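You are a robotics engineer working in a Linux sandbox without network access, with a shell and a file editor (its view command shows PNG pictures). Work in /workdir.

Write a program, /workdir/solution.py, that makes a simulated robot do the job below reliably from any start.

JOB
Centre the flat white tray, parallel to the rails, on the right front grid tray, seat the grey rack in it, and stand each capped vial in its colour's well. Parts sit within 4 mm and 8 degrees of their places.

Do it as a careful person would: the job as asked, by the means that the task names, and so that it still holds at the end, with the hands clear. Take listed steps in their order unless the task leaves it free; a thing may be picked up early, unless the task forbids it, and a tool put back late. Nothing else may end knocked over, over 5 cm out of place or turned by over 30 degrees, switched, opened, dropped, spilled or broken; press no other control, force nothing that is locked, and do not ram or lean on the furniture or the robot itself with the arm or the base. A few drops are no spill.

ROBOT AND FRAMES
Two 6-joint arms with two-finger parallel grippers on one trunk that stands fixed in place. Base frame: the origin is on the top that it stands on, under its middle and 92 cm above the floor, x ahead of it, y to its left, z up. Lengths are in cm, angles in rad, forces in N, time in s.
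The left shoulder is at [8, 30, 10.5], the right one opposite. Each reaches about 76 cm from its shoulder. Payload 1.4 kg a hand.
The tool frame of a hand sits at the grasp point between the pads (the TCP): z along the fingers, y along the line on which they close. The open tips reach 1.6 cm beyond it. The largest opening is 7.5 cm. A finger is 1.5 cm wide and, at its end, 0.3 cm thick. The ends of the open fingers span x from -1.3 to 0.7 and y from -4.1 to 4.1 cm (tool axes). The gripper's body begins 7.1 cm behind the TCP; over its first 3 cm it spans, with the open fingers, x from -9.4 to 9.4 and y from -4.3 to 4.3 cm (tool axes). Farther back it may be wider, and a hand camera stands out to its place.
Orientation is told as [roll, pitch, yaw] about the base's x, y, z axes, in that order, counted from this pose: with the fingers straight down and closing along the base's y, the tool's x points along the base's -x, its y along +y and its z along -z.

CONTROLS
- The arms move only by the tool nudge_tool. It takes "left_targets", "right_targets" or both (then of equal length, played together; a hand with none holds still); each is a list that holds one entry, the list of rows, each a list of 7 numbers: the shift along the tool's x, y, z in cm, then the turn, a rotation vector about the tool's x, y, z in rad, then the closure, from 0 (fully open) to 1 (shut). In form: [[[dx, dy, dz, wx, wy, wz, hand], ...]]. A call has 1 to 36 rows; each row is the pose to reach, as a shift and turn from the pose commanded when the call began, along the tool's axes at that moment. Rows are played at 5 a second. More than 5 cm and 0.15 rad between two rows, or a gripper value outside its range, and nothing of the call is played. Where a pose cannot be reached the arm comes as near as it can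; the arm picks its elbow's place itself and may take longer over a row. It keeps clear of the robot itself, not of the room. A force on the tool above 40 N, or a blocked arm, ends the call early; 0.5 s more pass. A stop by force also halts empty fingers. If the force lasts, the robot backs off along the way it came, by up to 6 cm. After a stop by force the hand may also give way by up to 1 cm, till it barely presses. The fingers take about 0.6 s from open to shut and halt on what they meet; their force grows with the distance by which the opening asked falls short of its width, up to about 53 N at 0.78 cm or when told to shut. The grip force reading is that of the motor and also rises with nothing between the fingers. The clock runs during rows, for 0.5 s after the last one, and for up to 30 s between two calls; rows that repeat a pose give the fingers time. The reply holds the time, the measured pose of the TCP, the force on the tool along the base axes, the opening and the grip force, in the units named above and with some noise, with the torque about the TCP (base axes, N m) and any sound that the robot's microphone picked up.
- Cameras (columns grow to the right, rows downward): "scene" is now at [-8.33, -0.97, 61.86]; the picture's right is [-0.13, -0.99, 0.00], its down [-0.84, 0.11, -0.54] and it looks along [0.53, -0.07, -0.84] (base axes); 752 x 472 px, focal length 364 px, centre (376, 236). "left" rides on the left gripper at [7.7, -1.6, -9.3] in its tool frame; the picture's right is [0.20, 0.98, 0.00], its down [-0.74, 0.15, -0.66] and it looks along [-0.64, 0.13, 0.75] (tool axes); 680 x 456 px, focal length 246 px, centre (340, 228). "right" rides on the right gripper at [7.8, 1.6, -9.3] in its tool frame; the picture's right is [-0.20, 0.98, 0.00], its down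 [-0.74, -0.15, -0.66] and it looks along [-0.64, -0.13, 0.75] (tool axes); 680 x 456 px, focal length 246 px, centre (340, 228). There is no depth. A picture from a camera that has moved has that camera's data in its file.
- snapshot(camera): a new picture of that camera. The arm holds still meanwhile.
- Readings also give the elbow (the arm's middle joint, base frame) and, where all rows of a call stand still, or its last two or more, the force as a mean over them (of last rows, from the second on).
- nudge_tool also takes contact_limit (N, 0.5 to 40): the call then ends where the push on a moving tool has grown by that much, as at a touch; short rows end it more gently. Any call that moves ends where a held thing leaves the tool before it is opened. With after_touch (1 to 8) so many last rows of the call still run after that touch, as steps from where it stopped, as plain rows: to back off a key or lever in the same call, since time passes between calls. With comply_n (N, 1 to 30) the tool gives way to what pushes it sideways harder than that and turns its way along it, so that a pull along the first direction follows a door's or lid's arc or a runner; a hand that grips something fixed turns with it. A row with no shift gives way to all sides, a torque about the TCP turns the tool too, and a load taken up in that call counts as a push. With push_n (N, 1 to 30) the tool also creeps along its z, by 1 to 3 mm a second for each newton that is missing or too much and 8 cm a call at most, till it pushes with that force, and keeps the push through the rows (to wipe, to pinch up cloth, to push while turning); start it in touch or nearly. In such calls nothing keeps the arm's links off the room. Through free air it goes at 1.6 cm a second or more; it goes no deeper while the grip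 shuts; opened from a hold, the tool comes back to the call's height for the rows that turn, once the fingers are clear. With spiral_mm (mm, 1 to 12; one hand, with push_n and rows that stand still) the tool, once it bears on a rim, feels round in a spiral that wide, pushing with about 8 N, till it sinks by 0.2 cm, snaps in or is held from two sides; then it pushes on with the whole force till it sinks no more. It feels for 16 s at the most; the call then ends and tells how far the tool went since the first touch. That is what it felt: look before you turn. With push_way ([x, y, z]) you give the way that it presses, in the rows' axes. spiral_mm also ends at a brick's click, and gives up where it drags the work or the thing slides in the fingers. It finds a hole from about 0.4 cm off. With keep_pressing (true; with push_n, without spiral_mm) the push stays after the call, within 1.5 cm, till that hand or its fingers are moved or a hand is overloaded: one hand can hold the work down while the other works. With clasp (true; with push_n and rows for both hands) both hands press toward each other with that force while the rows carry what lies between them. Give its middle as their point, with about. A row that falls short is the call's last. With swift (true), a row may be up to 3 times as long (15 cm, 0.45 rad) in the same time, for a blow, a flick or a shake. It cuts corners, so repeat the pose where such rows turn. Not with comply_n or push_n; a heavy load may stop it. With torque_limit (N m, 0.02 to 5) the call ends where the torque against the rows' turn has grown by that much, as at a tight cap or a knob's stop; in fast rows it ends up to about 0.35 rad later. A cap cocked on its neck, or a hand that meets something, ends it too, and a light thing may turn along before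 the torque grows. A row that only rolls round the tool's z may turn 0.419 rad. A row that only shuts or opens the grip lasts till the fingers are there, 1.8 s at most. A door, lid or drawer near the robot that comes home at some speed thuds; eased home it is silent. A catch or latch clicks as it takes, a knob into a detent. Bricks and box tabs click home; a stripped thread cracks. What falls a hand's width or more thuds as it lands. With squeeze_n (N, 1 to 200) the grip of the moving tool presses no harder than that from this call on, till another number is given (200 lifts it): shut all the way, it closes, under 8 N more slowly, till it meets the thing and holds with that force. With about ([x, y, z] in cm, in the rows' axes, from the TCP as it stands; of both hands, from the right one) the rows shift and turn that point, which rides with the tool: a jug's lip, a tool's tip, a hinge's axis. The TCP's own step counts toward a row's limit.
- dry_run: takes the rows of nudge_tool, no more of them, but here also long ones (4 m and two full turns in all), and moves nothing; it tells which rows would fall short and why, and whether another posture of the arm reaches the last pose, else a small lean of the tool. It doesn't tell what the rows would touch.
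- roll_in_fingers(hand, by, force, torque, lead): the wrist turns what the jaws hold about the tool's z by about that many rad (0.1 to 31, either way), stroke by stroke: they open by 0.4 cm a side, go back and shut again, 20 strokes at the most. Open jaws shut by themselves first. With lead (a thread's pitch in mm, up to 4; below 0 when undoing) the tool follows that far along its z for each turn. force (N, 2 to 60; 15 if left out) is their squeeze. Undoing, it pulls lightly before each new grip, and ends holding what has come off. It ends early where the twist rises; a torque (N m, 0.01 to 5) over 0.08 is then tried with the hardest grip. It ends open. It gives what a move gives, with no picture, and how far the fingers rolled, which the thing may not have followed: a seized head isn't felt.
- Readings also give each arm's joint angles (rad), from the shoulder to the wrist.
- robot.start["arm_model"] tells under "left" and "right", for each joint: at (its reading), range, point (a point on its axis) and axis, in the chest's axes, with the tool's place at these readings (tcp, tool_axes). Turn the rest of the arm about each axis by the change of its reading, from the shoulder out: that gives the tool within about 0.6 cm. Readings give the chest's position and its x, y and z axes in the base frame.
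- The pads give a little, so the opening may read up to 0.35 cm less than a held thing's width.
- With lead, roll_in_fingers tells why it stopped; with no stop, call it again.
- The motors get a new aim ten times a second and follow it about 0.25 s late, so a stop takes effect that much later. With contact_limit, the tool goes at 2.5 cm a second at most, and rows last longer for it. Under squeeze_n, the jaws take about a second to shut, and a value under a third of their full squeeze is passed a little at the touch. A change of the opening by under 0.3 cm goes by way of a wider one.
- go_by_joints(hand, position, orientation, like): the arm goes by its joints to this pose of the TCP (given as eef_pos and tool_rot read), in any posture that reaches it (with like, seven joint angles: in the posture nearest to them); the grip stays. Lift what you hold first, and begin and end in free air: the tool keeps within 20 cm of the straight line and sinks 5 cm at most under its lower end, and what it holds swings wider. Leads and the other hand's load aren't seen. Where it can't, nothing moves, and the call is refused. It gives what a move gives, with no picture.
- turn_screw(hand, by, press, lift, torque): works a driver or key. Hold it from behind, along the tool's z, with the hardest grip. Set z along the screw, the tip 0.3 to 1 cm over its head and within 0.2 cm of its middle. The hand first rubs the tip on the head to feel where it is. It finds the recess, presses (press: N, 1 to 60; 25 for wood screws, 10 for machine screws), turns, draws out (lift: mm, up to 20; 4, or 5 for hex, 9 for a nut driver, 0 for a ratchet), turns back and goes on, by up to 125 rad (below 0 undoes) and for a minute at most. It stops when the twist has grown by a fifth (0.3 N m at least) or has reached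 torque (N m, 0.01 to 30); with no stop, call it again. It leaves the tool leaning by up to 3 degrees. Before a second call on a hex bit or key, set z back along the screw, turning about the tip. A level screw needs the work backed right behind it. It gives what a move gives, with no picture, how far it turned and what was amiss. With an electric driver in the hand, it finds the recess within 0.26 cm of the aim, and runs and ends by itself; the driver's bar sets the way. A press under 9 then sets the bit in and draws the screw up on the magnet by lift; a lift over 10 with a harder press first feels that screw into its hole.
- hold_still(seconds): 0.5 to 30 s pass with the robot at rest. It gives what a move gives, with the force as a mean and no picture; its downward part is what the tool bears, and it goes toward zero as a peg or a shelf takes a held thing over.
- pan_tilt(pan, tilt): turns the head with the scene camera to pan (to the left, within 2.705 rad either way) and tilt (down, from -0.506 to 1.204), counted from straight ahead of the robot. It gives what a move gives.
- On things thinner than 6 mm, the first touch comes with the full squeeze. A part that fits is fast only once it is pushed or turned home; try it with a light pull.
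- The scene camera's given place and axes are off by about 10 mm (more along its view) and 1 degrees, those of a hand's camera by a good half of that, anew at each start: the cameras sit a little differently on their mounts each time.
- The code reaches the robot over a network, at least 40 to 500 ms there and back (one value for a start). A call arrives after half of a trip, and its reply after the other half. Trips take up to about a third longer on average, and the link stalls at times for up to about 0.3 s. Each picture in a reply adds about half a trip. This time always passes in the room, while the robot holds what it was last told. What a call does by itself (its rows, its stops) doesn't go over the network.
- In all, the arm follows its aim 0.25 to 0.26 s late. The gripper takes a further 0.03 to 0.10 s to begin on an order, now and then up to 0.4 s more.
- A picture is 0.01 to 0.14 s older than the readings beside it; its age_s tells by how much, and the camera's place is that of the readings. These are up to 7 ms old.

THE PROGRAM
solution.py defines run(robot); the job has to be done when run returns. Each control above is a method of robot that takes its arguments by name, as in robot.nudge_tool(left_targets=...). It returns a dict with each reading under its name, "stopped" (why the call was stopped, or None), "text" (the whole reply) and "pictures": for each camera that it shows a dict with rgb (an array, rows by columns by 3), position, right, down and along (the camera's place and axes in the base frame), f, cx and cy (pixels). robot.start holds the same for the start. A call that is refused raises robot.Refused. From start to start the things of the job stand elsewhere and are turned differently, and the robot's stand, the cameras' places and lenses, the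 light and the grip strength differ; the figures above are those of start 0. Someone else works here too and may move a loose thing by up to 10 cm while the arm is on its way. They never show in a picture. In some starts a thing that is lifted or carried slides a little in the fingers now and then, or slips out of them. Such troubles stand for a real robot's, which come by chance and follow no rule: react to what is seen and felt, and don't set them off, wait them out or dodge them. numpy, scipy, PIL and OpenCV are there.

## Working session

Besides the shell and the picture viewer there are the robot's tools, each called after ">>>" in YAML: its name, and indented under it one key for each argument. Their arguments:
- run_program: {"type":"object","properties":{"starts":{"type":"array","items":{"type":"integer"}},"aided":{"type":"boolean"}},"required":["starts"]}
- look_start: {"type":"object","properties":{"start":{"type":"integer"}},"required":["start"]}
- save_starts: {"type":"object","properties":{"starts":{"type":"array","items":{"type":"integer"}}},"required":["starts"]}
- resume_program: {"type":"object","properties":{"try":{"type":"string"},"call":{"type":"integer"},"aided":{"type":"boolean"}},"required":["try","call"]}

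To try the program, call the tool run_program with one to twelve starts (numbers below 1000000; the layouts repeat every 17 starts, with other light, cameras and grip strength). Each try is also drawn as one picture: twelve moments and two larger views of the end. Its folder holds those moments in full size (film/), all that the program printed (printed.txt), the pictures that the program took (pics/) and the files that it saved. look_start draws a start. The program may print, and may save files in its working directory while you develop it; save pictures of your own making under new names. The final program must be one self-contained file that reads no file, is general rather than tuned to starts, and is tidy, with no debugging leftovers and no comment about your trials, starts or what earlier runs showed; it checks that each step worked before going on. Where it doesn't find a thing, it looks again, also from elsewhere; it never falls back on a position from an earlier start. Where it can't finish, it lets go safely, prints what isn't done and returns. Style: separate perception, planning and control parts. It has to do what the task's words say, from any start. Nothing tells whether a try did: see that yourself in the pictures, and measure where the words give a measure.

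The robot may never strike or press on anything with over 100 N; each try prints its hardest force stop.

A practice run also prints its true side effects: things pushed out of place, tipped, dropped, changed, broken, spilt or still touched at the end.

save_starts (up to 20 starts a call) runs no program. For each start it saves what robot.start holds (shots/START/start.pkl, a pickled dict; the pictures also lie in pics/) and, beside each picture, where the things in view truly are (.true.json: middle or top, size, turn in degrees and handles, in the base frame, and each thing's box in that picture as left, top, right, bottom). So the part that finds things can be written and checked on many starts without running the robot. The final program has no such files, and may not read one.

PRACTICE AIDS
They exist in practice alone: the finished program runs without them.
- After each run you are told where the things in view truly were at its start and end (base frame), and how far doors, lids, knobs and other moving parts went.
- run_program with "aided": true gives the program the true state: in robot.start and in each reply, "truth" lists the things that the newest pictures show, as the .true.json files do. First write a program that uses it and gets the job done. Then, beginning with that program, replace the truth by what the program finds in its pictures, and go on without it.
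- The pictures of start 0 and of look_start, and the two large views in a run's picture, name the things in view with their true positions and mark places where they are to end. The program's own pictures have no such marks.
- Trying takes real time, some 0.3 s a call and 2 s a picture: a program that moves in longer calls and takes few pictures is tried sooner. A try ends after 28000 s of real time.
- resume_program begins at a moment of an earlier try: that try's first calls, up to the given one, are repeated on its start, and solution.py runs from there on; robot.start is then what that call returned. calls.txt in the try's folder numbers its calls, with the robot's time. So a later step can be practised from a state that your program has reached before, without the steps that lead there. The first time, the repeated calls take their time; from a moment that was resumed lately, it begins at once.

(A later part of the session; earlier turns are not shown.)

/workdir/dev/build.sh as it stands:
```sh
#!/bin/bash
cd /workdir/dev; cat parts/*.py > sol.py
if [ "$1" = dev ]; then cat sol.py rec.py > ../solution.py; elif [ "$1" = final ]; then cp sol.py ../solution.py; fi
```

```bash
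cd /workdir/dev; cat parts/h_model.py parts/i_plan.py
```

```text
# ======================================================================================================
# Planning
# ======================================================================================================

class ArmModel:
    """An arm's kinematics: as its motors read it in the robot's frame, and as it truly lies in the station.

    The two differ by the errors: the base's pose, the joints' offsets, their sag under weight, the tool's pose.
    """

    ERROR_SPREAD = np.r_[2.2, 2.2, 0.7, 0.02, 0.02, 0.03, 0.03, 0.03, 0.04, 0.06, 0.06, 0.06,
                         loose(3e-4, 7e-4), loose(0.12, 0.007)]
    ERROR_LEFT = loose(0.07, 0.003)
    ELBOW_RANGE = (0.55, 2.7)

    def __init__(self, given, chest):
        self.used = length(np.array(given["axis"])) > 0.5
        self.home, ends, points, axes = (np.array(given[key])[self.used] for key in ("at", "range", "point", "axis"))
        self.points, self.axes = points + chest, unit(axes)
        self.home_tool = pose(np.add(given["tcp"], chest), true_axes(given["tool_axes"]))
        self.stops = ends[:, 0] + 0.01, ends[:, 1] - 0.01
        self.lowest, self.highest = ends[:, 0] + 0.035, ends[:, 1] - 0.035
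        self.lowest[2], self.highest[2] = self.ELBOW_RANGE
        self.lowest[4], self.highest[4] = self.lowest[4] + 0.4, self.highest[4] - 0.4
        self.robot = np.eye(4)
        self.errors = np.zeros(len(self.ERROR_SPREAD))

    def chain(self, joints):
        """The tool's pose as read, and a point on each joint's axis and that axis, all in the robot's frame."""
        frame, points, axes = np.eye(4), [], []
        for point, axis, angle in zip(self.points, self.axes, joints - self.home):
            points.append(apply(frame, point))
            axes.append(frame[:3, :3] @ axis)
            rotation = turn(angle * axis)
            frame = frame @ pose(point - rotation @ point, rotation)
        return frame @ self.home_tool, np.array(points), np.array(axes)

    def read(self, joints):
        return self.chain(joints)[0]

    def bends(self, joints, errors):
        """By how much each joint truly stands beyond its reading."""
        tool, points, axes = self.chain(joints)
        levers = (np.cross(UP, apply(tool, GRIPPER_CENTRE) - points) * axes).sum(1)
        return errors[6:12] + errors[12:18] * levers

    def tool(self, joints, errors=None):
        """The tool's true pose."""
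        errors = self.errors if errors is None else errors
        return self.robot @ offset(errors[:6]) @ self.read(joints + self.bends(joints, errors)) @ offset(errors[18:])

    def joints_reading(self, read, joints, lowest=-np.inf, highest=np.inf):
        """The joint angles near the given ones that come closest to this pose as read."""
        weights = loose(1.0, 6.0)
        for _ in range(14):
            tool, points, axes = self.chain(joints)
            slopes = np.c_[np.cross(axes, tool[:3, 3] - points), axes] * weights
            wanted = change_between(tool, read) * weights
            for _ in range(2):
                step = np.linalg.solve(slopes @ slopes.T + 0.01 * np.eye(6), slopes @ wanted)
                slopes[(joints <= lowest) & (step < 0) | (joints >= highest) & (step > 0)] = 0
            joints = np.clip(joints + step / max(1, abs(step).max() / 0.5), lowest, highest)
            if abs(step).max() < 2e-4:
                break
        return joints

    def nearest_joints(self, tool, near=None):
        """The joint angles within the limits that truly bring the tool closest to this pose."""
        read = inverse(self.robot @ offset(self.errors[:6])) @ tool @ inverse(offset(self.errors[18:]))
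        if near is None:
            x, y, _ = apply(read, WRIST_POINT) - self.points[0]
            near = self.home + self.axes[:, 2] * (np.arctan2(y, x), 0, 0, 0, 0, wrapped(yaw_of(read) - np.arctan2(y, x)))
        for _ in range(2):
            bends = self.bends(near, self.errors)
            near = self.joints_reading(read, near + bends, self.lowest + bends, self.highest + bends) - bends
        return near

    def joints_for(self, tool, near=None):
        """The joint angles that truly bring the tool to this pose, or None where it is out of reach."""
        joints = self.nearest_joints(tool, near)
        return joints if gap(self.tool(joints), tool) < 0.05 else None

    def learn(self, sightings):
        """Fit the errors to (joints, true tool pose, its covariance). Returns each one's miss in units of noise."""
        scales = [np.linalg.inv(np.linalg.cholesky(doubt + np.diag(self.ERROR_LEFT ** 2))) for _, _, doubt in sightings]

        def residuals(errors):
            return np.array([scale @ change_between(self.tool(joints, errors), tool)
                             for (joints, tool, _), scale in zip(sightings, scales)])

        trust = np.full((len(sightings), 1), 0.1)
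        for scale in (30, 15, 8, 4, 3, 3):
            self.errors, _ = solve(lambda x: (trust * residuals(x)).ravel(), self.errors, self.ERROR_SPREAD, 2, 4.0)
            trust = 1 / np.hypot(1, length(residuals(self.errors))[:, None] / scale)
        return length(residuals(self.errors))


# --- Clearance and paths ------------------------------------------------------------------------------

def cloud(hulls, count=6):
    """Points along the lines between the corners of convex bodies."""
    return np.concatenate([np.linspace(a, b, count) for hull in hulls for a, b in itertools.combinations(hull, 2)])


@functools.lru_cache(maxsize=None)
def hand_cloud(opening):
    camera = list(itertools.product((5.0, 10.8), (-3.8, 3.8), (-7.4, -13)))
    wrist = list(itertools.product((-8.4, -0.4), (-4, 4), (-11, -22)))
    return cloud(gripper_hulls(opening) + [camera, wrist])


def clearance(points, solids):
    """The least distance of the points from the solids."""
    least = np.inf
    for solid in solids:
        local = apply(inverse(solid.pose), points)
        beside = length(np.maximum(abs(local[:, :2]) - solid.half, 0)) - solid.radius
        above = np.maximum(local[:, 2] - solid.top, -local[:, 2])
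        least = min(least, np.hypot(np.maximum(beside, 0), np.maximum(above, 0)).min())
    return least


def bench_up_to(height):
    return Solid(pose(-10 * UP), (200, 200), 10 + height, 0)


def fixtures(robot, shoulders, grids):
    """What stands fast: the bench and what bounds its free stretch, the grid trays, the robot's trunk and arm bases."""
    return ([bench_up_to(0), Solid(pose((np.mean(BENCH_X), BENCH_Y[0] - 22, 0)), (18, 20), PANEL_TOP, 0),
             Solid(pose((0, BENCH_Y[1] + 50, 0)), (100, 50), 100, 0),
             Solid(robot, (0, 0), 60, 3.5), Solid(robot, (0, 0), 5, 5.5)]
            + [Solid(robot @ pose((x, y, 0)), (0, 0), 14, 4.8) for x, y, _ in shoulders]
            + [Solid(grid, GRID_HALF, GRID_TOP, 0) for grid in grids])


def free_spots(thing, middle, solids):
    """Poses on the bench with room for a thing, the roomy ones near the given y first."""
    points = cloud([thing.corners()]) * (1, 1, 0) + UP
    spots = [pose((x, middle + y, 0)) for x in BENCH_X[1] - np.array([5, 9, 13]) for y in range(-24, 25, 4)]
    rooms = [clearance(apply(spot, points), [solid for solid in solids if solid.pose[2, 3] > -1]) for spot in spots]
    merits = [min(room, 6) - 0.15 * abs(spot[1, 3] - middle) for spot, room in zip(spots, rooms)]
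    return [spots[i] for i in np.argsort(merits)[::-1] if rooms[i] > 2.2]


def eased(count):
    """Shares of a way, from its start to its end, that begin and end gently."""
    shares = np.linspace(0, 1, int(count) + 3)
    return shares ** 2 * (3 - 2 * shares)


def line(model, joints, end, step=2.0):
    """Joint angles that lead the tool straight to a pose."""
    start, path = model.tool(joints), [joints]
    for share in eased(gap(start, end, 25) / step)[1:]:
        path.append(model.nearest_joints(moved(start, share * change_between(start, end)), path[-1]))
    return path


def sweep(model, start, end):
    """Joint angles that swing the arm to another posture while the tool's height and lean change evenly."""
    first, last, path = model.tool(start), model.tool(end), []
    for share in eased(max(gap(first, last, 30) / 2.4, abs(end - start).max() / 0.08)):
        joints, level = start + share * (end - start), first[2] + share * (last[2] - first[2])
        tool = model.tool(joints)
        tool = moved(tool, np.r_[0, 0, 0, np.cross(tool[:3, :3] @ unit(level[:3]), UP)])
        path.append(model.nearest_joints(at_height(tool, level[3]), joints))
    return path


def route(model, start, end, points, solids):
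    """A path up, across and down to another posture, just high enough for these points of the tool to pass."""
    options = []
    for height in np.arange(8, 22, 1.5):
        up, down = (line(model, joints, raised(model.tool(joints), max(0, height - model.tool(joints)[2, 3])))
                    for joints in (start, end))
        across = sweep(model, up[-1], down[-1])
        room = min(clearance(apply(model.tool(joints), points), solids + [bench_up_to(VIAL_TOP)]) for joints in across)
        options.append((room - 0.01 * height, up + across + down[::-1]))
        if room > 1.8:
            break
    return max(options, key=lambda option: option[0])[1]


# --- Postures for looking -----------------------------------------------------------------------------

def tool_axes(yaw, tilt):
    """Fingers down, turned by yaw, and leaning toward the camera's side by tilt."""
    return turn(np.radians(yaw) * UP) @ FINGERS_DOWN @ turn((0, np.radians(tilt), 0))


def parking_posture(outward):
    """Joint angles with the hand raised, and swung by this share of the whole way out to the arm's own side."""
    return np.array([-1.3 * outward, 0.2, 1.35, 1.45, np.pi / 2, 0])


def widest_parking(model, solids):
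    postures = [parking_posture(outward) for outward in np.linspace(1, 0, 11)]
    return next((joints for joints in postures
                 if clearance(apply(model.tool(joints), hand_cloud(FULL_OPENING)), solids) > 4), postures[-1])


def overview_postures(model, point, solids):
    """Joint angles at which the hand camera looks down on a point, those square to the rails and steep first."""
    options = sorted(itertools.product((0, -20, 20, -45, 45, -80, 80), (-10, -25, -40), (2.5, -1)),
                     key=lambda option: abs(option[0]) - 0.5 * option[1])
    tools = [pose(point, tool_axes(yaw, tilt)) @ pose((-ahead, 0, -12)) for yaw, tilt, ahead in options]
    postures = [model.joints_for(tool) for tool in tools if clearance(apply(tool, hand_cloud(FULL_OPENING)), solids) > 1.5]
    return [joints for joints in postures if joints is not None]


def calibration_postures(model, grids, solids, count):
    """Joint angles, as unlike each other as may be, at which the hand camera sees a front grid tray."""
    options = []
    for grid, yaw, tilt, distance in itertools.product(grids[:2], range(-100, 101, 20), (5, -25), (-2, 8, 16, 24)):
        tool = grid @ flat_pose(0, 0, 13, np.radians(yaw)) @ pose((-distance, 0, 0), tool_axes(0, tilt))
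        if tool[0, 3] < 2 and clearance(apply(tool, hand_cloud(FULL_OPENING)), solids) > 3:
            options.append(model.joints_for(tool))
    options = np.reshape([joints for joints in options if joints is not None], (-1, 6))
    if len(options) < count:
        return list(options)
    chosen = [options[length(options - options.mean(0)).argmin()]]
    while len(chosen) < count:
        chosen.append(options[length((options[:, None] - chosen) * (2, 1, 1, 1, 1, 0.7)).min(1).argmax()])
    return sorted(chosen, key=lambda joints: yaw_of(model.tool(joints)))


# --- Grips --------------------------------------------------------------------------------------------

def grip_at(x, y, tips, yaw, tilt):
    """The tool's pose in a thing's frame, with the pads over (x, y) and the fingertips' lowest corner at tips."""
    height = tips + 0.8 * np.cos(np.radians(tilt)) + 0.72 * abs(np.sin(np.radians(tilt)))
    return pose((x, y, height), tool_axes(yaw, tilt)) @ pose(-0.8 * UP)


def grips_across(places, tips):
    """Grips across a long thing, with their costs."""
    return [(0.03 * abs(tilt) + 0.4 * abs(y), grip_at(x, y, tips, yaw, tilt)) for x in places
            for y in (0, -2.5, 2.5, -5, 5, -8, 8, -11, 11) for yaw in (90, -90) for tilt in range(-40, 21, 10)]


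def grips_around(tips):
    """Grips on a vial, with their costs."""
    return [(0.0006 * (tilt + 5) ** 2, grip_at(0, 0, tips, 0, tilt)) for tilt in (0, -10, -20, -30)]


# How a kind of thing is handled: its grips, the turns that leave it unchanged, the opening at which the fingers meet
# it, the openings for taking and leaving it, the squeeze, how far the hand must rise to be clear of it, and
# how deep it sinks into its place. The tray is too wide for the fingers, so they pinch one of its long walls.
Handling = namedtuple("Handling", "grips spins width taking leaving squeeze rise depth")
HANDLING = {
    Tray: Handling(grips_across((-3.675, 3.675), 0.6), [np.eye(4)], 2.05, 4.2, 4.2, 200, 2.1, 0.0),
    Rack: Handling(grips_across((0,), 1.0), [np.eye(4)], 2 * RACK_HALF[0], 6.6, 6.0, 200, 2.3, TRAY_LEDGE - TRAY_FLOOR),
    Vial: Handling(grips_around(WELL_DEPTH + 0.45), [flat_pose(0, 0, 0, yaw) for yaw in np.radians(range(0, 360, 15))],
                   2 * VIAL_RADIUS, 4.4, 3.4, 30, 3.8, WELL_DEPTH)}

Plan = namedtuple("Plan", "cost arm grip start goal")


def stance_cost(model, tool, opening, rise, solids):
    """How awkward it is to work with the tool at this pose; infinite where it cannot be done."""
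    room = clearance(apply(tool, hand_cloud(opening)), solids)
    low = model.joints_for(tool) if room > 0.3 else None
    high = model.joints_for(raised(tool, rise), low) if low is not None else None
    if high is None:
        return np.inf
    margins = np.minimum(high - model.lowest, model.highest - high)
    return 3 * max(0, 1.5 - room) ** 2 + 10 * np.square(np.maximum(0, (0.2, 0.2, 0.45, 0.2, 0.2, 0.2) - margins)).sum()


def leaving_spins(model, handling, goal, grip, solids):
    """The spins, with their costs, by which a thing in this grip can be left at a goal, best first."""
    spins = [(stance_cost(model, goal @ spin @ grip, handling.leaving, handling.rise, solids), spin)
             for spin in handling.spins]
    return sorted((entry for entry in spins if entry[0] < np.inf), key=lambda entry: entry[0])


def plan_moves(arms, thing, start, start_solids, goal, goal_solids):
    """The arms and grips by which a thing can be taken from one pose to another, best first."""
    plans, handling = [], HANDLING[type(thing)]
    for arm, (grip_cost, grip) in itertools.product(arms, handling.grips):
        taking = [stance_cost(arm.model, start @ spin @ grip, handling.taking, handling.rise, start_solids)
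                  for spin in handling.spins]
        if min(taking) < np.inf:
            plans += [Plan(grip_cost + cost + last_cost, arm, first @ grip, start, goal @ last @ inverse(first))
                      for last_cost, last in leaving_spins(arm.model, handling, goal, grip, goal_solids)[:1]
                      for first, cost in zip(handling.spins, taking) if cost < np.inf]
    return sorted(plans, key=lambda plan: plan.cost)
```

```bash
cd /workdir/dev; cat parts/k_arm.py parts/m_job.py
```

```text
# ======================================================================================================
# Control
# ======================================================================================================

class Arm:
    """Moves one arm truly to where it is wanted, though its joints are soft and have friction."""

    FRICTION = np.array([0.006, 0.019, 0.013, 0.015, 0.011, 0.013])
    SETTLING_WAYS = np.array([1, 1, 1, -1, 1, 1])
    ROWS_A_CALL = 36

    def __init__(self, robot, hand):
        self.robot, self.hand = robot, hand
        self.model = ArmModel(robot.start["arm_model"][hand], robot.start["chest position"])
        self.note(robot.start)
        self.aim, self.aim_is_known = self.joints, False
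        self.bias = np.zeros(6)
        self.opening = FULL_OPENING
        self.viewfinder = View(robot.start["pictures"][hand])
        self.mount = inverse(self.model.read(self.joints)) @ self.viewfinder.camera
        self.load, self.grip, self.origin = None, None, None

    @property
    def tool(self):
        return self.model.tool(self.joints)

    def note(self, reply):
        """Take in a reply's readings. The tool's pose is read more finely than the joints are."""
        axes = Rotation.from_euler("xyz", reply[f"{self.hand}_tool_rot"]).as_matrix() @ FINGERS_DOWN
        rough = np.array(reply[f"{self.hand}_joint angles"])[self.model.used]
        self.joints = self.model.joints_reading(pose(reply[f"{self.hand}_eef_pos"], axes), rough)
        self.width = reply[f"{self.hand}_width"]

    def look(self):
        return self.set_in_station(View(self.robot.snapshot(camera=self.hand)["pictures"][self.hand]), self.joints)

    def set_in_station(self, view, joints):
        """Give a view of this hand its true camera pose, and mark what the gripper covers."""
        tool = self.model.tool(joints)
        view.camera = tool @ self.mount
        view.set_gripper([apply(tool, hull) for hull in gripper_hulls(self.width)])
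        return view

    def would_show(self, joints, points):
        return self.set_in_station(self.viewfinder, joints).shows(points)

    def calibrated_by(self, looks, station):
        """Learn the camera's mount and the arm's errors from (view, joints). Tells whether enough of them agree."""
        mount = find_mount([view for view, _ in looks], self.mount)
        if mount is None:
            return False
        self.mount = mount
        for spread in (loose(3, 0.08), loose(0.4, 0.015)):
            seen = [(joints, station.sighting(self.set_in_station(view, joints), mount, spread)) for view, joints in looks]
            sightings = [(joints, *sighting) for joints, sighting in seen if sighting]
            if len(sightings) < 3:
                return False
            left = self.model.learn(sightings)
        return (left < 5).sum() > 4

    def rows(self, aims):
        """The rows that lead from the present aim through these joint angles; their turn may pass half a circle."""
        start, rows, before = inverse(self.model.read(self.aim)), [], np.zeros(3)
        for aim in aims:
            change = change_between(np.eye(4), start @ self.model.read(aim))
            before = min(change[3:], change[3:] - 2 * np.pi * unit(change[3:]), key=lambda way: length(way - before))
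            rows.append(np.r_[change[:3], before, 1 - self.opening / FULL_OPENING].tolist())
        return rows

    def play(self, aims, **options):
        """Aim the motors at these joint angles, one after the other."""
        aims, steps = list(np.clip(aims, *self.model.stops)), []
        for before, after in zip([self.aim] + aims, aims):
            steps += list(np.linspace(before, after, 2 + int(gap(*map(self.model.read, (before, after)), 33) / 4.6))[1:])
        while steps:
            rows = list(itertools.takewhile(lambda row: length(row[3:6]) < 2.9, self.rows(steps[:self.ROWS_A_CALL])))
            self.aim, steps = steps[len(rows) - 1], steps[len(rows):]
            reply = self.robot.nudge_tool(**{f"{self.hand}_targets": [rows]}, **options)
            self.note(reply)
            if reply["stopped"]:
                self.aim, self.aim_is_known = self.joints, False
                raise Trouble(f"the {self.hand} arm was stopped: {reply['stopped']}")

    def follow(self, path, settling=False):
        """Lead the joints along a path, aiming beyond it by what friction holds each of them back; then aim at
        the middle of that play, so that the arm stands still. Settling, they back off at the end and all come in
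        from the same sides, which repeats well, and what they miss by is allowed for from then on."""
        at, ways, aims, end = self.joints, np.zeros(6), [], path[-1] + self.bias
        for joints in path:
            turning = abs(joints - at) > 0.002
            ways, at = np.where(turning, np.sign(joints - at), ways), np.where(turning, joints, at)
            aims.append(joints + self.bias + ways * self.FRICTION)
        if settling:
            aims[-1:] = [end - self.SETTLING_WAYS * (1.4 * self.FRICTION + 0.006)] * 2
            aims += [end + self.SETTLING_WAYS * (self.FRICTION - left) for left in (0.0056, 0.0028, 0.0008, 0)]
        self.play(aims + [aims[-1], end])
        if settling:
            self.bias = np.clip(self.bias + 0.85 * (path[-1] - self.joints), -0.05, 0.05)

    def reach(self, tool, tolerance):
        """Go straight to a pose in free air, and settle there until within tolerance sideways."""
        path = line(self.model, self.joints, tool)
        for _ in range(5):
            self.follow(path, settling=True)
            path = path[-1:]
            if length(change_between(self.tool, tool) * (1, 1, 0.3, 3, 3, 3)) < tolerance:
                return
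        if gap(self.tool, tool) > 0.6:
            raise Trouble(f"the {self.hand} hand fell short of its aim")

    def lower(self, tool, step=0.4):
        """Go gently down to a pose, aiming a little deeper where the tool lags. Tells whether it got there."""
        path, deeper = line(self.model, self.joints, tool, step), 0.0
        for _ in range(3):
            self.follow(path)
            lag = self.tool[2, 3] - tool[2, 3]
            if lag < 0.25:
                break
            deeper += min(0.8 * lag, 0.4)
            path = [self.model.nearest_joints(raised(tool, -deeper), path[-1])]
        return lag < 0.4

    def feel_down(self):
        """Go down until something is touched, to the bench at the most."""
        path = line(self.model, self.joints, at_height(self.tool, 2.0), 0.5)
        with contextlib.suppress(Trouble):
            self.play([joints + self.bias for joints in path], contact_limit=10)

    def lift(self, height, step=0.8):
        self.follow(line(self.model, self.joints, raised(self.tool, height), step))

    def may_take(self, joints):
        """Whether the robot, which keeps clear of itself, would let the arm into this posture."""
        above = self.model.nearest_joints(raised(self.model.tool(joints), 8), joints)
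        rows = self.rows([*np.linspace(self.aim, above, 9)[1:], (above + joints) / 2, joints])
        return not any("fall short" in key for key in self.robot.dry_run(**{f"{self.hand}_targets": [rows]}))

    def set_opening(self, opening, **options):
        self.opening = opening
        self.play([self.aim] * 3, **options)

    def grasp(self, thing, point):
        """Shut the fingers, which centres this point of the thing between them."""
        self.set_opening(0, squeeze_n=HANDLING[type(thing)].squeeze)
        held = inverse(self.tool) @ thing.pose
        held[1, 3] -= apply(held, point)[1]
        self.load, self.grip, self.origin = thing, inverse(held), thing.pose

    def holds(self):
        return self.load is not None and -0.55 < self.width - HANDLING[type(self.load)].width < 0.25

    def release(self):
        """Stop pressing, open the fingers and rise clear of the load."""
        thing, handling = self.load, HANDLING[type(self.load)]
        self.bias = np.zeros(6)
        self.play([self.joints] * 2)
        thing.pose, self.load = self.tool @ inverse(self.grip), None
        self.set_opening(handling.leaving)
        self.lift(handling.rise + 0.5)

    def renew_aim(self):
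        """After a stop the motors' aim is not known; in free air it can be set anew."""
        if not self.aim_is_known:
            self.aim, read = self.joints, self.model.read(self.joints)
            self.note(self.robot.go_by_joints(
                hand=self.hand, position=read[:3, 3].tolist(),
                orientation=Rotation.from_matrix(read[:3, :3] @ FINGERS_DOWN).as_euler("xyz").tolist(),
                like=np.insert(self.aim, np.flatnonzero(~self.model.used), 0).tolist()))
            self.aim_is_known = True


# ======================================================================================================
# The job's steps
# ======================================================================================================

class Job:
    HEAD_TILT = 0.98
    MOST_TRIES = 8
    AIM_TOLERANCE, TOLERANCE = 0.2, 0.37
    FEELING_WAYS = [(0, 0), (0, 0), (0.18, 0), (-0.18, 0), (0, 0.18), (0, -0.18)]

    def __init__(self, robot):
        self.robot, self.station = robot, Station()
        self.left, self.right = self.arms = Arm(robot, "left"), Arm(robot, "right")
        self.working_arms = []
        self.parking = {self.left: parking_posture(0), self.right: parking_posture(1)}
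        self.pan = robot.start["head pan, tilt"][0]
        self.scene_frame = np.eye(4)
        self.fixtures = []

    # --- Getting about ---

    def solids(self, *left_out):
        return self.fixtures + [thing.solid() for thing in self.station.known(*left_out)]

    def solids_around_goal(self, thing):
        return self.solids(thing, *thing.supports())

    def travel(self, arm, joints, settling=True):
        points = hand_cloud(arm.opening)
        if arm.load:
            points = np.r_[points, apply(inverse(arm.grip), cloud([arm.load.corners()], 12))]
        arm.renew_aim()
        arm.follow(route(arm.model, arm.joints, joints, points, self.solids(arm.load)), settling)

    def park(self, *left_out):
        for arm in self.arms:
            if arm not in left_out and abs(arm.joints - self.parking[arm]).max() > 0.1:
                self.travel(arm, self.parking[arm], settling=False)

    def bring(self, arm, joints):
        """Bring one arm into a posture, with the other one out of its way."""
        self.park(arm)
        self.travel(arm, joints)

    # --- Looking ---

    def scene(self, aside=0.0, up=0.0):
        self.park()
        self.robot.pan_tilt(pan=self.pan + aside, tilt=self.HEAD_TILT - up)
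        view = View(self.robot.snapshot(camera="scene")["pictures"]["scene"])
        view.camera = self.scene_frame @ view.camera
        return view

    def overview(self, points, arms):
        """A hand camera's view from above of these points, or None where none of the arms gets there."""
        for arm in arms:
            postures = overview_postures(arm.model, points.mean(0), self.solids())
            for joints in sorted(postures, key=lambda joints: -arm.would_show(joints, points).sum()):
                self.park(arm)
                if arm.may_take(joints):
                    arm.opening = FULL_OPENING
                    self.travel(arm, joints)
                    return arm.look()
        return None

    def lookouts(self):
        """Views from one place after another: by the head, then by the hands over the bench and the rails."""
        for aside in (0, 0.4, -0.4):
            yield self.scene(aside)
        for y, x in itertools.product((-15, 5, -35, 25, 45), (-28, -2)):
            view = self.overview(np.array([[x, y, 0.0]]), self.working_arms)
            if view:
                yield view

    def search(self, things):
        for view in self.lookouts():
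            self.station.survey(view)
            if all(thing.pose is not None for thing in things):
                return
        raise Trouble("it is nowhere to be seen")

    def find_station(self):
        for aside, up in itertools.product((0, 0.4, -0.4), (0, 0.2)):
            frame = self.station.found_in(self.scene(aside, up))
            if frame is not None:
                break
        else:
            raise Trouble("the grid trays are nowhere to be seen")
        self.scene_frame, robot = frame, flat_pose(*frame[:2, 3], 0, yaw_of(frame))
        self.fixtures = fixtures(robot, [arm.model.points[0] for arm in self.arms], self.station.grids)
        for arm in self.arms:
            arm.model.robot = robot
            self.parking[arm] = widest_parking(arm.model, self.fixtures)

    def calibrate(self, arm):
        """Learn where the hand and its camera truly are, by looking at the grid trays in several postures."""
        looks = []
        for joints in calibration_postures(arm.model, self.station.grids, self.solids(), 9):
            if self.attempt(self.bring, arm, joints):
                looks.append((arm.look(), arm.joints))
        if len(looks) > 4 and arm.calibrated_by(looks, self.station):
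            self.working_arms.append(arm)
        else:
            raise Trouble(f"the {arm.hand} arm could not be calibrated")

    def inspect(self, arm, latest=None):
        """Measure from above whether the things on the grid tray sit in their places; the latest one more strictly."""
        tray = self.station.tray
        arms = sorted(self.working_arms, key=lambda other: other is not arm)
        view = self.overview(apply(tray.goal(), tray.corners()), arms)
        if not (view and self.station.ties(view)):
            view = self.scene()
            if not self.station.ties(view):
                raise Trouble("the grid tray was not seen")
        for thing in self.station.things:
            if thing is latest:
                self.station.judge(view, thing, min(self.AIM_TOLERANCE + 0.03 * (thing.tries - 1), self.TOLERANCE))
            elif thing.placed:
                self.station.judge(view, thing, self.TOLERANCE)

    # --- Choosing a move ---

    def first_allowed(self, plans):
        """The first plan whose postures the robot allows, or None."""
        for plan in plans[:30]:
            self.park(plan.arm)
            if all(plan.arm.may_take(plan.arm.model.nearest_joints(end @ plan.grip)) for end in (plan.start, plan.goal)):
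                return plan
        return None

    def plan_placing(self, thing, start):
        return self.first_allowed(plan_moves(self.working_arms, thing, start, self.solids(thing),
                                             thing.goal(), self.solids_around_goal(thing)))

    def plan_setting_aside(self, thing):
        """A move to a free spot of the bench from which the thing can later be brought to its place."""
        solids = self.solids(thing)
        for spot in free_spots(thing, self.right.model.robot[1, 3], solids)[:8]:
            plan = self.first_allowed(plan_moves(self.working_arms, thing, thing.pose, solids, spot, solids))
            if plan and self.plan_placing(thing, spot):
                return plan
        raise Trouble("no hand can take it from where it is")

    # --- Picking up ---

    def approach(self, arm, thing, grip):
        """Bring the open fingers around a thing, looking again on the way down."""
        handling, expected = HANDLING[type(thing)], thing.pose
        arm.opening = handling.taking
        self.bring(arm, arm.model.nearest_joints(raised(expected @ grip, handling.rise + 4)))
        view = arm.look()
        if not self.station.locate(view, thing, expected, 12):
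            thing.pose = None
            raise Trouble("it was gone when the hand came")
        if self.station.notices_moves(view, thing) or thing.shift_from(expected) > 2:
            raise Trouble("things had moved when the hand came")
        thing.pose = thing.alike(expected)
        arm.reach(raised(thing.pose @ grip, handling.rise), 0.12)
        if not self.station.track(arm.look(), thing, thing.close_spread):
            raise Trouble("it was lost from sight")
        if not arm.lower(thing.pose @ grip, 0.6):
            raise Trouble("the fingers met something on their way down")
        view = arm.look()
        self.station.track(view, thing, thing.close_spread)
        if thing is self.station.tray and thing.shift_from(thing.goal()) < 3:
            thing.pose = self.station.pose_in(view) @ expected

    def pick(self, arm, thing, grip):
        self.approach(arm, thing, grip)
        arm.grasp(thing, grip[:3, 3])
        self.check_grip(arm)
        lifted = raised(arm.tool, 3)
        arm.lift(3)
        arm.reach(lifted, 0.3)
        self.check_grip(arm)

    def check_grip(self, arm):
        """See whether and how the fingers still hold their load. Returns the view."""
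        if not arm.holds():
            raise Trouble("it is not between the fingers")
        view = arm.look()
        self.station.follow_held(view, arm.load, arm.tool, arm.grip)
        arm.grip = inverse(arm.load.pose) @ arm.tool
        return view

    # --- Putting down ---

    def carry(self, arm, goal, height):
        """Carry the load above a goal, anew if it slides on the way. Returns the spin with which it arrives."""
        handling, solids = HANDLING[type(arm.load)], self.solids_around_goal(arm.load)
        for _ in range(4):
            grip = arm.grip
            spin = next((spin for _, spin in leaving_spins(arm.model, handling, goal, grip, solids)
                         if arm.may_take(arm.model.nearest_joints(goal @ spin @ grip))), None)
            if spin is None:
                break
            self.bring(arm, arm.model.nearest_joints(raised(goal @ spin @ grip, height)))
            self.check_grip(arm)
            if gap(grip, arm.grip) < 0.8:
                return spin
        raise Trouble("it cannot be put down as it is held")

    def set_down(self, arm, spot):
        goal = spot @ self.carry(arm, spot, 2.5)
        arm.reach(raised(goal @ arm.grip, 0.8), 0.2)
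        self.check_grip(arm)
        arm.lower(raised(goal @ arm.grip, -0.2))
        arm.release()

    def seat(self, arm):
        """Line the load up with its place, lower it in and let go. Where it catches, feel a little to each side."""
        thing, depth = arm.load, HANDLING[type(arm.load)].depth
        spin = self.carry(arm, thing.goal(), depth + 2.5)
        for aside in self.FEELING_WAYS:
            for tolerance in (0.15, 0.08):
                goal = self.station.goal_in(self.check_grip(arm), thing) @ spin
                tool = goal @ arm.grip @ pose((*aside, 0))
                arm.reach(raised(tool, depth + 0.6), tolerance)
            if arm.lower(raised(tool, max(depth - 0.9, 0))):
                arm.lower(raised(tool, -0.2))
                arm.release()
                return
            arm.lift(1.5)
        raise Trouble("it would not go into its place")

    # --- The job as a whole ---

    def recover(self, arm):
        """After a trouble, put back what the hand still holds, and get the fingers clear."""
        if arm.holds():
            with contextlib.suppress(Trouble, self.robot.Refused):
                arm.lift(2)
                self.set_down(arm, arm.origin)
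        if arm.holds():
            arm.feel_down()
            arm.release()
        elif arm.load:
            arm.load.pose, arm.load = None, None
        if arm.tool[2, 3] < 12:
            arm.set_opening(min(max(arm.opening, arm.width + 1), FULL_OPENING))
            arm.lift(4)

    def attempt(self, step, *arguments):
        """Take a step, and tell whether it went through."""
        try:
            step(*arguments)
            return True
        except (Trouble, self.robot.Refused) as trouble:
            print(f"Setback: {trouble}")
        for arm in self.arms:
            with contextlib.suppress(Trouble, self.robot.Refused):
                self.recover(arm)
        return False

    def handle(self, thing):
        """Bring a thing to its place; where that cannot be done in one move or is not due yet, to a free spot."""
        if thing.pose is None:
            self.search([thing])
        if thing.placed:
            return
        placing = thing.is_due() and self.plan_placing(thing, thing.pose)
        plan = placing or self.plan_setting_aside(thing)
        self.pick(plan.arm, thing, plan.grip)
        if not placing:
            self.set_down(plan.arm, plan.goal)
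            return
        self.seat(plan.arm)
        if thing in self.station.vials:
            self.station.judge_in_rack(plan.arm.look(), thing, self.TOLERANCE)
        if thing not in self.station.vials or not self.station.unplaced():
            self.inspect(plan.arm, None if thing.placed else thing)

    def do(self):
        if not self.attempt(self.find_station):
            return
        for arm in 2 * self.arms:
            if arm not in self.working_arms:
                self.attempt(self.calibrate, arm)
        self.attempt(self.search, self.station.things)
        while thing := self.station.next_thing(self.MOST_TRIES):
            thing.tries += 1
            self.attempt(self.handle, thing)


def run(robot):
    job = Job(robot)
    job.do()
    job.attempt(job.park)
    for thing in job.station.unplaced():
        print(f"Not done: the {thing.name} is not in its place.")
```

```bash
cd /workdir/dev; cat rec.py util.py pic.py ed.py
```

```text
# ---- development only ----
import pickle, time, traceback
np.set_printoptions(precision=2, suppress=True, linewidth=200)
class Recorder:
    def __init__(self, robot):
        self._robot, self.start, self.Refused, self.calls, self.truth = robot, robot.start, robot.Refused, [], {}
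        self._keep(robot.start); self.pics = 0
    def _keep(self, reply):
        for t in reply.get("truth") or []:
            self.truth[t["name"].split()[0].split("-")[0]] = dict(t, call=len(self.calls))
    def __getattr__(self, name):
        def call(**kw):
            try:
                reply = getattr(self._robot, name)(**kw)
            except self.Refused as e:
                self.calls.append((name, kw, str(e))); raise
            slim = dict(reply); slim["pictures"] = {k: {a: b for a, b in v.items() if a != "rgb"} for k, v in (reply.get("pictures") or {}).items()}
            self.calls.append((name, kw, slim)); self._keep(reply)
            return reply
        return call
    def save(self):
        pickle.dump((self.start, self.calls), open("log.pkl", "wb"))
_run = run
def run(robot):
    robot = Recorder(robot); out = open("trace.txt", "w")
    def say(*a): print(len(robot.calls), *a, file=out, flush=True)
    def key(t): return {"white": "flat"}.get(t.name.split()[0], t.name.split()[0])
    def true(t):
        e, g = robot.truth.get(key(t)), robot.truth.get("central")
        return e and g and "T %s z%s f%s y%d t%s" % (np.array(e["centre"][:2]) - g["centre"][:2], e["centre"][2], e["foot_top_z"][0], e["yaw"] + 90, e["tilt"])
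    def d(T): c = change_between(np.eye(4), T); return np.r_[c[:3], np.degrees(c[3:])]
    def wrap(cls, name, after=None, before=None):
        f = getattr(cls, name, None)
        if f is None: return
        def g(self, *a, **k):
            if before: say(name, *before(self, *a, **k))
            r = f(self, *a, **k)
            if after: say("  " + name, *after(r, self, *a, **k))
            return r
        setattr(cls, name, g)
    last = {}
    for c in (Tray, Rack, Vial):
        def w(f=c.fit):
            def g(s, *a, **k): r = f(s, *a, **k); last[r.pose.tobytes()] = (r.agreeing, round(r.share, 2)); last[0] = max(last.get(0, (0, 0)), (r.agreeing, round(r.share, 2))); return r
            return g
        c.fit = w()
    def show(t): return (t.name.split()[0], t.pose is not None and d(t.pose), t.pose is not None and last.get(t.pose.tobytes()), last.pop(0, 0), true(t))
    wrap(Station, "track", lambda r, s, v, t, *a: (r, *show(t)))
    wrap(Station, "locate", lambda r, s, v, t, *a: (r, *show(t)))
    wrap(Station, "follow_held", lambda r, s, v, t, tool, grip: (*show(t), "SLID" * int(gap(t.pose, tool @ inverse(grip), 3) > 0.3)))
    wrap(Station, "judge", lambda r, s, v, t, tol: (t.name, t.placed, round(tol, 2)))
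    wrap(Station, "fit", lambda r, s, *a, **k: ("grid", r is not None and d(r.pose)))
    wrap(Arm, "reach", lambda r, s, T, tol: (tol, change_between(T, s.tool)[:3]))
    wrap(Arm, "lower", lambda r, s, T, *a: (r, change_between(T, s.tool)[:3], "z", T[2, 3].round(2), robot.calls[-1][2][s.hand + "_wrist_force"]))
    wrap(Arm, "grasp", lambda r, s, *a: (s.width,))
    wrap(ArmModel, "learn", lambda r, s, *a: (r.round(1), s.errors[:3], np.degrees(s.errors[3:12]).round(1)))
    def desc(T): y = yaw_of(T); return "%d/%d" % (round(np.degrees(y)), round(np.degrees(turn_vector(FINGERS_DOWN @ turn(-y * UP) @ T[:3, :3])[1])))
    wrap(Job, "pick", before=lambda s, arm, t, g: (arm.hand, t.name, desc(t.pose @ g), g[:2, 3], "===="))
    wrap(Job, "carry", lambda r, s, arm, *a: (desc(arm.tool),))
    wrap(Job, "set_down", before=lambda s, arm, T: (d(T), "----"))
    wrap(Job, "search", before=lambda s, ts: ([t.name for t in ts if t.pose is None][:3],))
    import builtins
    def log_print(*a, **k):
        if "file" not in k: say("!!!!", *a); a = (len(robot.calls), *a)
        builtins.print(*a, **k)
    globals()["print"] = log_print; Job.attempt.__globals__["print"] = log_print
    try: _run(robot)
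    except Exception: traceback.print_exc(limit=-4)
    robot.save()
import pickle,json,glob,time,sys
from sol import *
np.set_printoptions(precision=2,suppress=True,linewidth=200)
def start(i): return pickle.load(open(f'/workdir/shots/{i}/start.pkl','rb'))
def truth(i):
    T={}
    for c in('left','right','scene'):
        for t in json.load(open(f'/workdir/shots/{i}/pics/000_{c}.true.json'))['things']: T[t['name'].split()[0].split('-')[0]]=t
    return T
def tpose(t): return flat_pose(t['centre'][0],t['centre'][1],t['foot_top_z'][0],np.radians(t['yaw']+90))
def log(name): return pickle.load(open(f'/workdir/runs/{name}/log.pkl','rb'))
def read_pose(r,h): return pose(r[h+'_eef_pos'],Rotation.from_euler('xyz',r[h+'_tool_rot']).as_matrix()@FINGERS_DOWN)
def deg(c): return np.r_[c[:3],np.degrees(c[3:])]
def save(ims,cols=2,out='/workdir/pics/a.png'):
    h=max(i.shape[0] for i in ims);w=max(i.shape[1] for i in ims)
    M=np.zeros((h*((len(ims)+cols-1)//cols),w*cols,3),np.uint8)
    for j,i in enumerate(ims):
        if i.ndim==2:i=np.dstack([i]*3)
        M[j//cols*h:j//cols*h+i.shape[0],j%cols*w:j%cols*w+i.shape[1]]=np.clip(i,0,255)
    cv2.imwrite(out,M[...,::-1])
def dots(im,px,col,s=1):
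    for u,v in np.reshape(px,(-1,2)):
        u,v=int((u+.5)*s),int((v+.5)*s)
        if 0<=u<im.shape[1]-1 and 0<=v<im.shape[0]-1: im[v:v+2,u:u+2]=col
def top(v,frame,half,cell):
    _,_,P=v.from_above(v.grey,frame,half,cell); px=v.project(P); return (sample(v.rgb,px)*(v.shows(px,0)*.5+.5)[...,None])[::-1,::-1].copy()
from PIL import Image
def full_log(name):
    run=sorted(glob.glob(f'/workdir/runs/{name}*'))[0]
    st,calls=pickle.load(open(run+'/log.pkl','rb')); fs=[f for f in sorted(glob.glob(run+'/pics/*.png')) if not f.split('/')[-1].startswith('000')]; k=0
    for n,kw,r in calls:
        if not isinstance(r,str):
            for c,p in r['pictures'].items():
                if k<len(fs): assert fs[k].endswith(c+'.png'); p['rgb']=np.array(Image.open(fs[k]).convert('RGB')); p['file']=fs[k]
                k+=1
    return st,calls
from util import *
ims=[]
for a in sys.argv[1:]:
    if '_' in a: st,calls=full_log(a); continue
    i=max(j for j in range(int(a)) if calls[j][0]=='snapshot'); c,p=next(iter(calls[i][2]['pictures'].items()))
    im=np.ascontiguousarray(p['rgb'] if c=='scene' else p['rgb'][::-1,::-1]); cv2.putText(im,f'{i+1} {c}',(5,20),0,0.7,(0,255,0),2); ims.append(im)
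save(ims)
def sub(p,*pairs):
    p='/workdir/dev/'+p
    s=open(p).read()
    for a,b in zip(pairs[::2],pairs[1::2]):
        assert s.count(a)==1,(p,a,s.count(a)); s=s.replace(a,b)
    open(p,'w').write(s)
```

```bash
cd /workdir/dev; bash build.sh dev
```

```text
(no output)
```

>>> run_program:
  starts: [0,5]
  aided: true

```text
start 0: the program ran to its end; ended at 372 s after 126 calls; force stops 0; side effects: none; picture: runs/016_start0/film.png
truly, at the start (base frame, cm): flat white tray middle [46.3, -37.0, 0.9], turned -90.0 degrees; grey sample rack middle [19.5, -27.0, 1.2], turned -86.0 degrees; green-capped vial middle [23.3, 28.3, 2.6], turned -56.0 degrees; red-capped vial middle [17.8, 19.5, 2.6], turned -103.0 degrees; purple-capped vial middle [19.9, 11.8, 2.6], turned -72.0 degrees; yellow-capped vial middle [25.8, 19.5, 2.6], turned -112.0 degrees; blue-capped vial middle [22.7, 4.0, 2.6], turned -70.0 degrees; orange-capped vial middle [21.3, -7.4, 2.6], turned -57.0 degrees; lane stop peg middle [37.0, 40.5, 0.8], slid to 0.0 (shut 0.0, open 2.5); left grid tray middle [46.6, 14.6, 1.4], turned -90.0 degrees; central grid tray middle [46.6, -7.6, 1.4], turned -90.0 degrees; glass vial middle [64.3, 33.1, 1.9], turned -151.0 degrees; glass vial middle [64.3, 36.3, 1.9], turned 172.0 degrees; glass vial middle [64.3, 39.6, 1.9], turned 135.0 degrees; glass vial middle [67.9, 33.1, 1.9], turned 71.0 degrees; glass vial middle [67.9, 36.3, 1.9], turned 34.0 degrees
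truly, at the end (base frame, cm): flat white tray middle [46.7, -7.6, 3.7], turned -89.0 degrees; grey sample rack middle [46.8, -7.5, 4.5], turned -89.0 degrees; green-capped vial middle [23.3, 28.3, 2.6], turned -56.0 degrees; red-capped vial middle [17.8, 19.5, 2.6], turned -103.0 degrees; purple-capped vial middle [19.9, 11.8, 2.6], turned -72.0 degrees; yellow-capped vial middle [25.8, 19.5, 2.6], turned -112.0 degrees; blue-capped vial middle [22.7, 4.0, 2.6], turned -70.0 degrees; orange-capped vial middle [21.3, -7.4, 2.6], turned -57.0 degrees; infeed switch middle [17.8, -57.5, 7.1], turned to 0.0 degrees (shut 0.0, open 60.0); outfeed switch middle [17.8, -66.0, 7.1], turned to 0.0 degrees (shut 0.0, open 60.0); main switch middle [25.2, -57.5, 7.1], turned to 60.0 degrees (shut 0.0, open 60.0); fill button middle [25.2, -66.0, 6.8], slid to -0.0 (shut 0.0, open 0.4); turntable switch middle [17.8, -74.4, 7.1], turned to 0.0 degrees (shut 0.0, open 60.0); rubber stopper middle [5.2, -56.7, 0.9], turned -90.0 degrees; glass vial middle [6.0, -67.0, 2.4], turned -102.0 degrees; rubber stopper middle [4.4, -54.1, 0.9], turned -90.0 degrees
truly, parts that move: lane stop peg slides from 0 (shut) to 25 (open) mm: 0 at the start, 0 to 0 on the way, 0 at the end; main switch turns from 0 (shut) to 60 (open) degrees: 60 at the start, 60 to 60 on the way, 60 at the end; infeed switch turns from 0 (shut) to 60 (open) degrees: 0 at the start, 0 to 0 on the way, 0 at the end; outfeed switch turns from 0 (shut) to 60 (open) degrees: 0 at the start, 0 to 0 on the way, 0 at the end; fill button slides from 0 (shut) to 4 (open) mm: -0 at the start, -0 to -0 on the way, -0 at the end; turntable switch turns from 0 (shut) to 60 (open) degrees: 0 at the start, 0 to 0 on the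 way, 0 at the end
125 Setback: no hand can take it from where it is
125 Setback: no hand can take it from where it is
125 Setback: no hand can take it from where it is
125 Setback: no hand can take it from where it is
125 Setback: no hand can take it from where it is
125 Setback: no hand can take it from where it is
125 Setback: no hand can take it from where it is
126 Not done: the grey rack is not in its place.
126 Not done: the red vial is not in its place.
126 Not done: the orange vial is not in its place.
126 Not done: the yellow vial is not in its place.
126 Not done: the green vial is not in its place.
126 Not done: the blue vial is not in its place.
126 Not done: the purple vial is not in its place.

start 5: the program ran to its end; ended at 384 s after 162 calls; force stops 0; side effects: none; picture: runs/016_start5/film.png
truly, at the start (base frame, cm): flat white tray middle [46.3, -42.0, 0.9], turned -90.0 degrees; grey sample rack middle [15.5, -21.1, 1.2], turned -90.0 degrees; green-capped vial middle [13.6, 12.9, 2.6], turned -116.0 degrees; red-capped vial middle [13.2, 1.9, 2.6], turned -21.0 degrees; purple-capped vial middle [21.0, 10.5, 2.6], turned -96.0 degrees; yellow-capped vial middle [20.7, 2.3, 2.6], turned 1.0 degrees; blue-capped vial middle [21.8, -4.7, 2.6], turned -77.0 degrees; orange-capped vial middle [25.6, -13.8, 2.6], turned -89.0 degrees; lane stop peg middle [37.0, 35.5, 0.8], slid to 0.0 (shut 0.0, open 2.5); central grid tray middle [46.6, -12.6, 1.4], turned -90.0 degrees; left grid tray middle [46.6, 9.6, 1.4], turned -90.0 degrees; glass vial middle [64.3, 28.1, 1.9], turned -151.0 degrees; glass vial middle [64.3, 31.3, 1.9], turned 172.0 degrees; glass vial middle [64.3, 34.6, 1.9], turned 135.0 degrees;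 glass vial middle [67.9, 28.1, 1.9], turned 71.0 degrees; glass vial middle [67.9, 31.3, 1.9], turned 34.0 degrees
truly, at the end (base frame, cm): flat white tray middle [46.8, -12.5, 3.7], turned -90.0 degrees; grey sample rack middle [46.9, -12.6, 4.5], turned -90.0 degrees; green-capped vial middle [13.6, 12.9, 2.6], turned -116.0 degrees; red-capped vial middle [13.2, 1.9, 2.6], turned -21.0 degrees; purple-capped vial middle [21.0, 10.5, 2.6], turned -96.0 degrees; yellow-capped vial middle [20.7, 2.3, 2.6], turned 1.0 degrees; blue-capped vial middle [21.8, -4.7, 2.6], turned -77.0 degrees; orange-capped vial middle [25.6, -13.8, 2.6], turned -89.0 degrees; infeed switch middle [17.8, -62.5, 7.1], turned to 0.0 degrees (shut 0.0, open 60.0); outfeed switch middle [17.8, -71.0, 7.1], turned to 0.0 degrees (shut 0.0, open 60.0); main switch middle [25.2, -62.5, 7.1], turned to 60.0 degrees (shut 0.0, open 60.0); rubber stopper middle [5.2, -61.7, 0.9], turned -90.0 degrees; rubber stopper middle [4.4, -59.1, 0.9], turned -90.0 degrees; rubber stopper middle [3.0, -63.3, 0.9], turned -90.0 degrees; steel dish middle [3.0, -61.0, 0.9], turned -90.0 degrees; glass vial middle [6.0, -72.0, 2.4], turned -102.0 degrees
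truly, parts that move: lane stop peg slides from 0 (shut) to 25 (open) mm: 0 at the start, 0 to 0 on the way, 0 at the end; infeed switch turns from 0 (shut) to 60 (open) degrees: 0 at the start, 0 to 0 on the way, 0 at the end; outfeed switch turns from 0 (shut) to 60 (open) degrees: 0 at the start, 0 to 0 on the way, 0 at the end; main switch turns from 0 (shut) to 60 (open) degrees: 60 at the start, 60 to 60 on the way, 60 at the end
160 Setback: no hand can take it from where it is
160 Setback: no hand can take it from where it is
160 Setback: no hand can take it from where it is
160 Setback: no hand can take it from where it is
160 Setback: no hand can take it from where it is
160 Setback: no hand can take it from where it is
160 Setback: no hand can take it from where it is
162 Not done: the grey rack is not in its place.
162 Not done: the red vial is not in its place.
162 Not done: the orange vial is not in its place.
162 Not done: the yellow vial is not in its place.
162 Not done: the green vial is not in its place.
162 Not done: the blue vial is not in its place.
162 Not done: the purple vial is not in its place.
```

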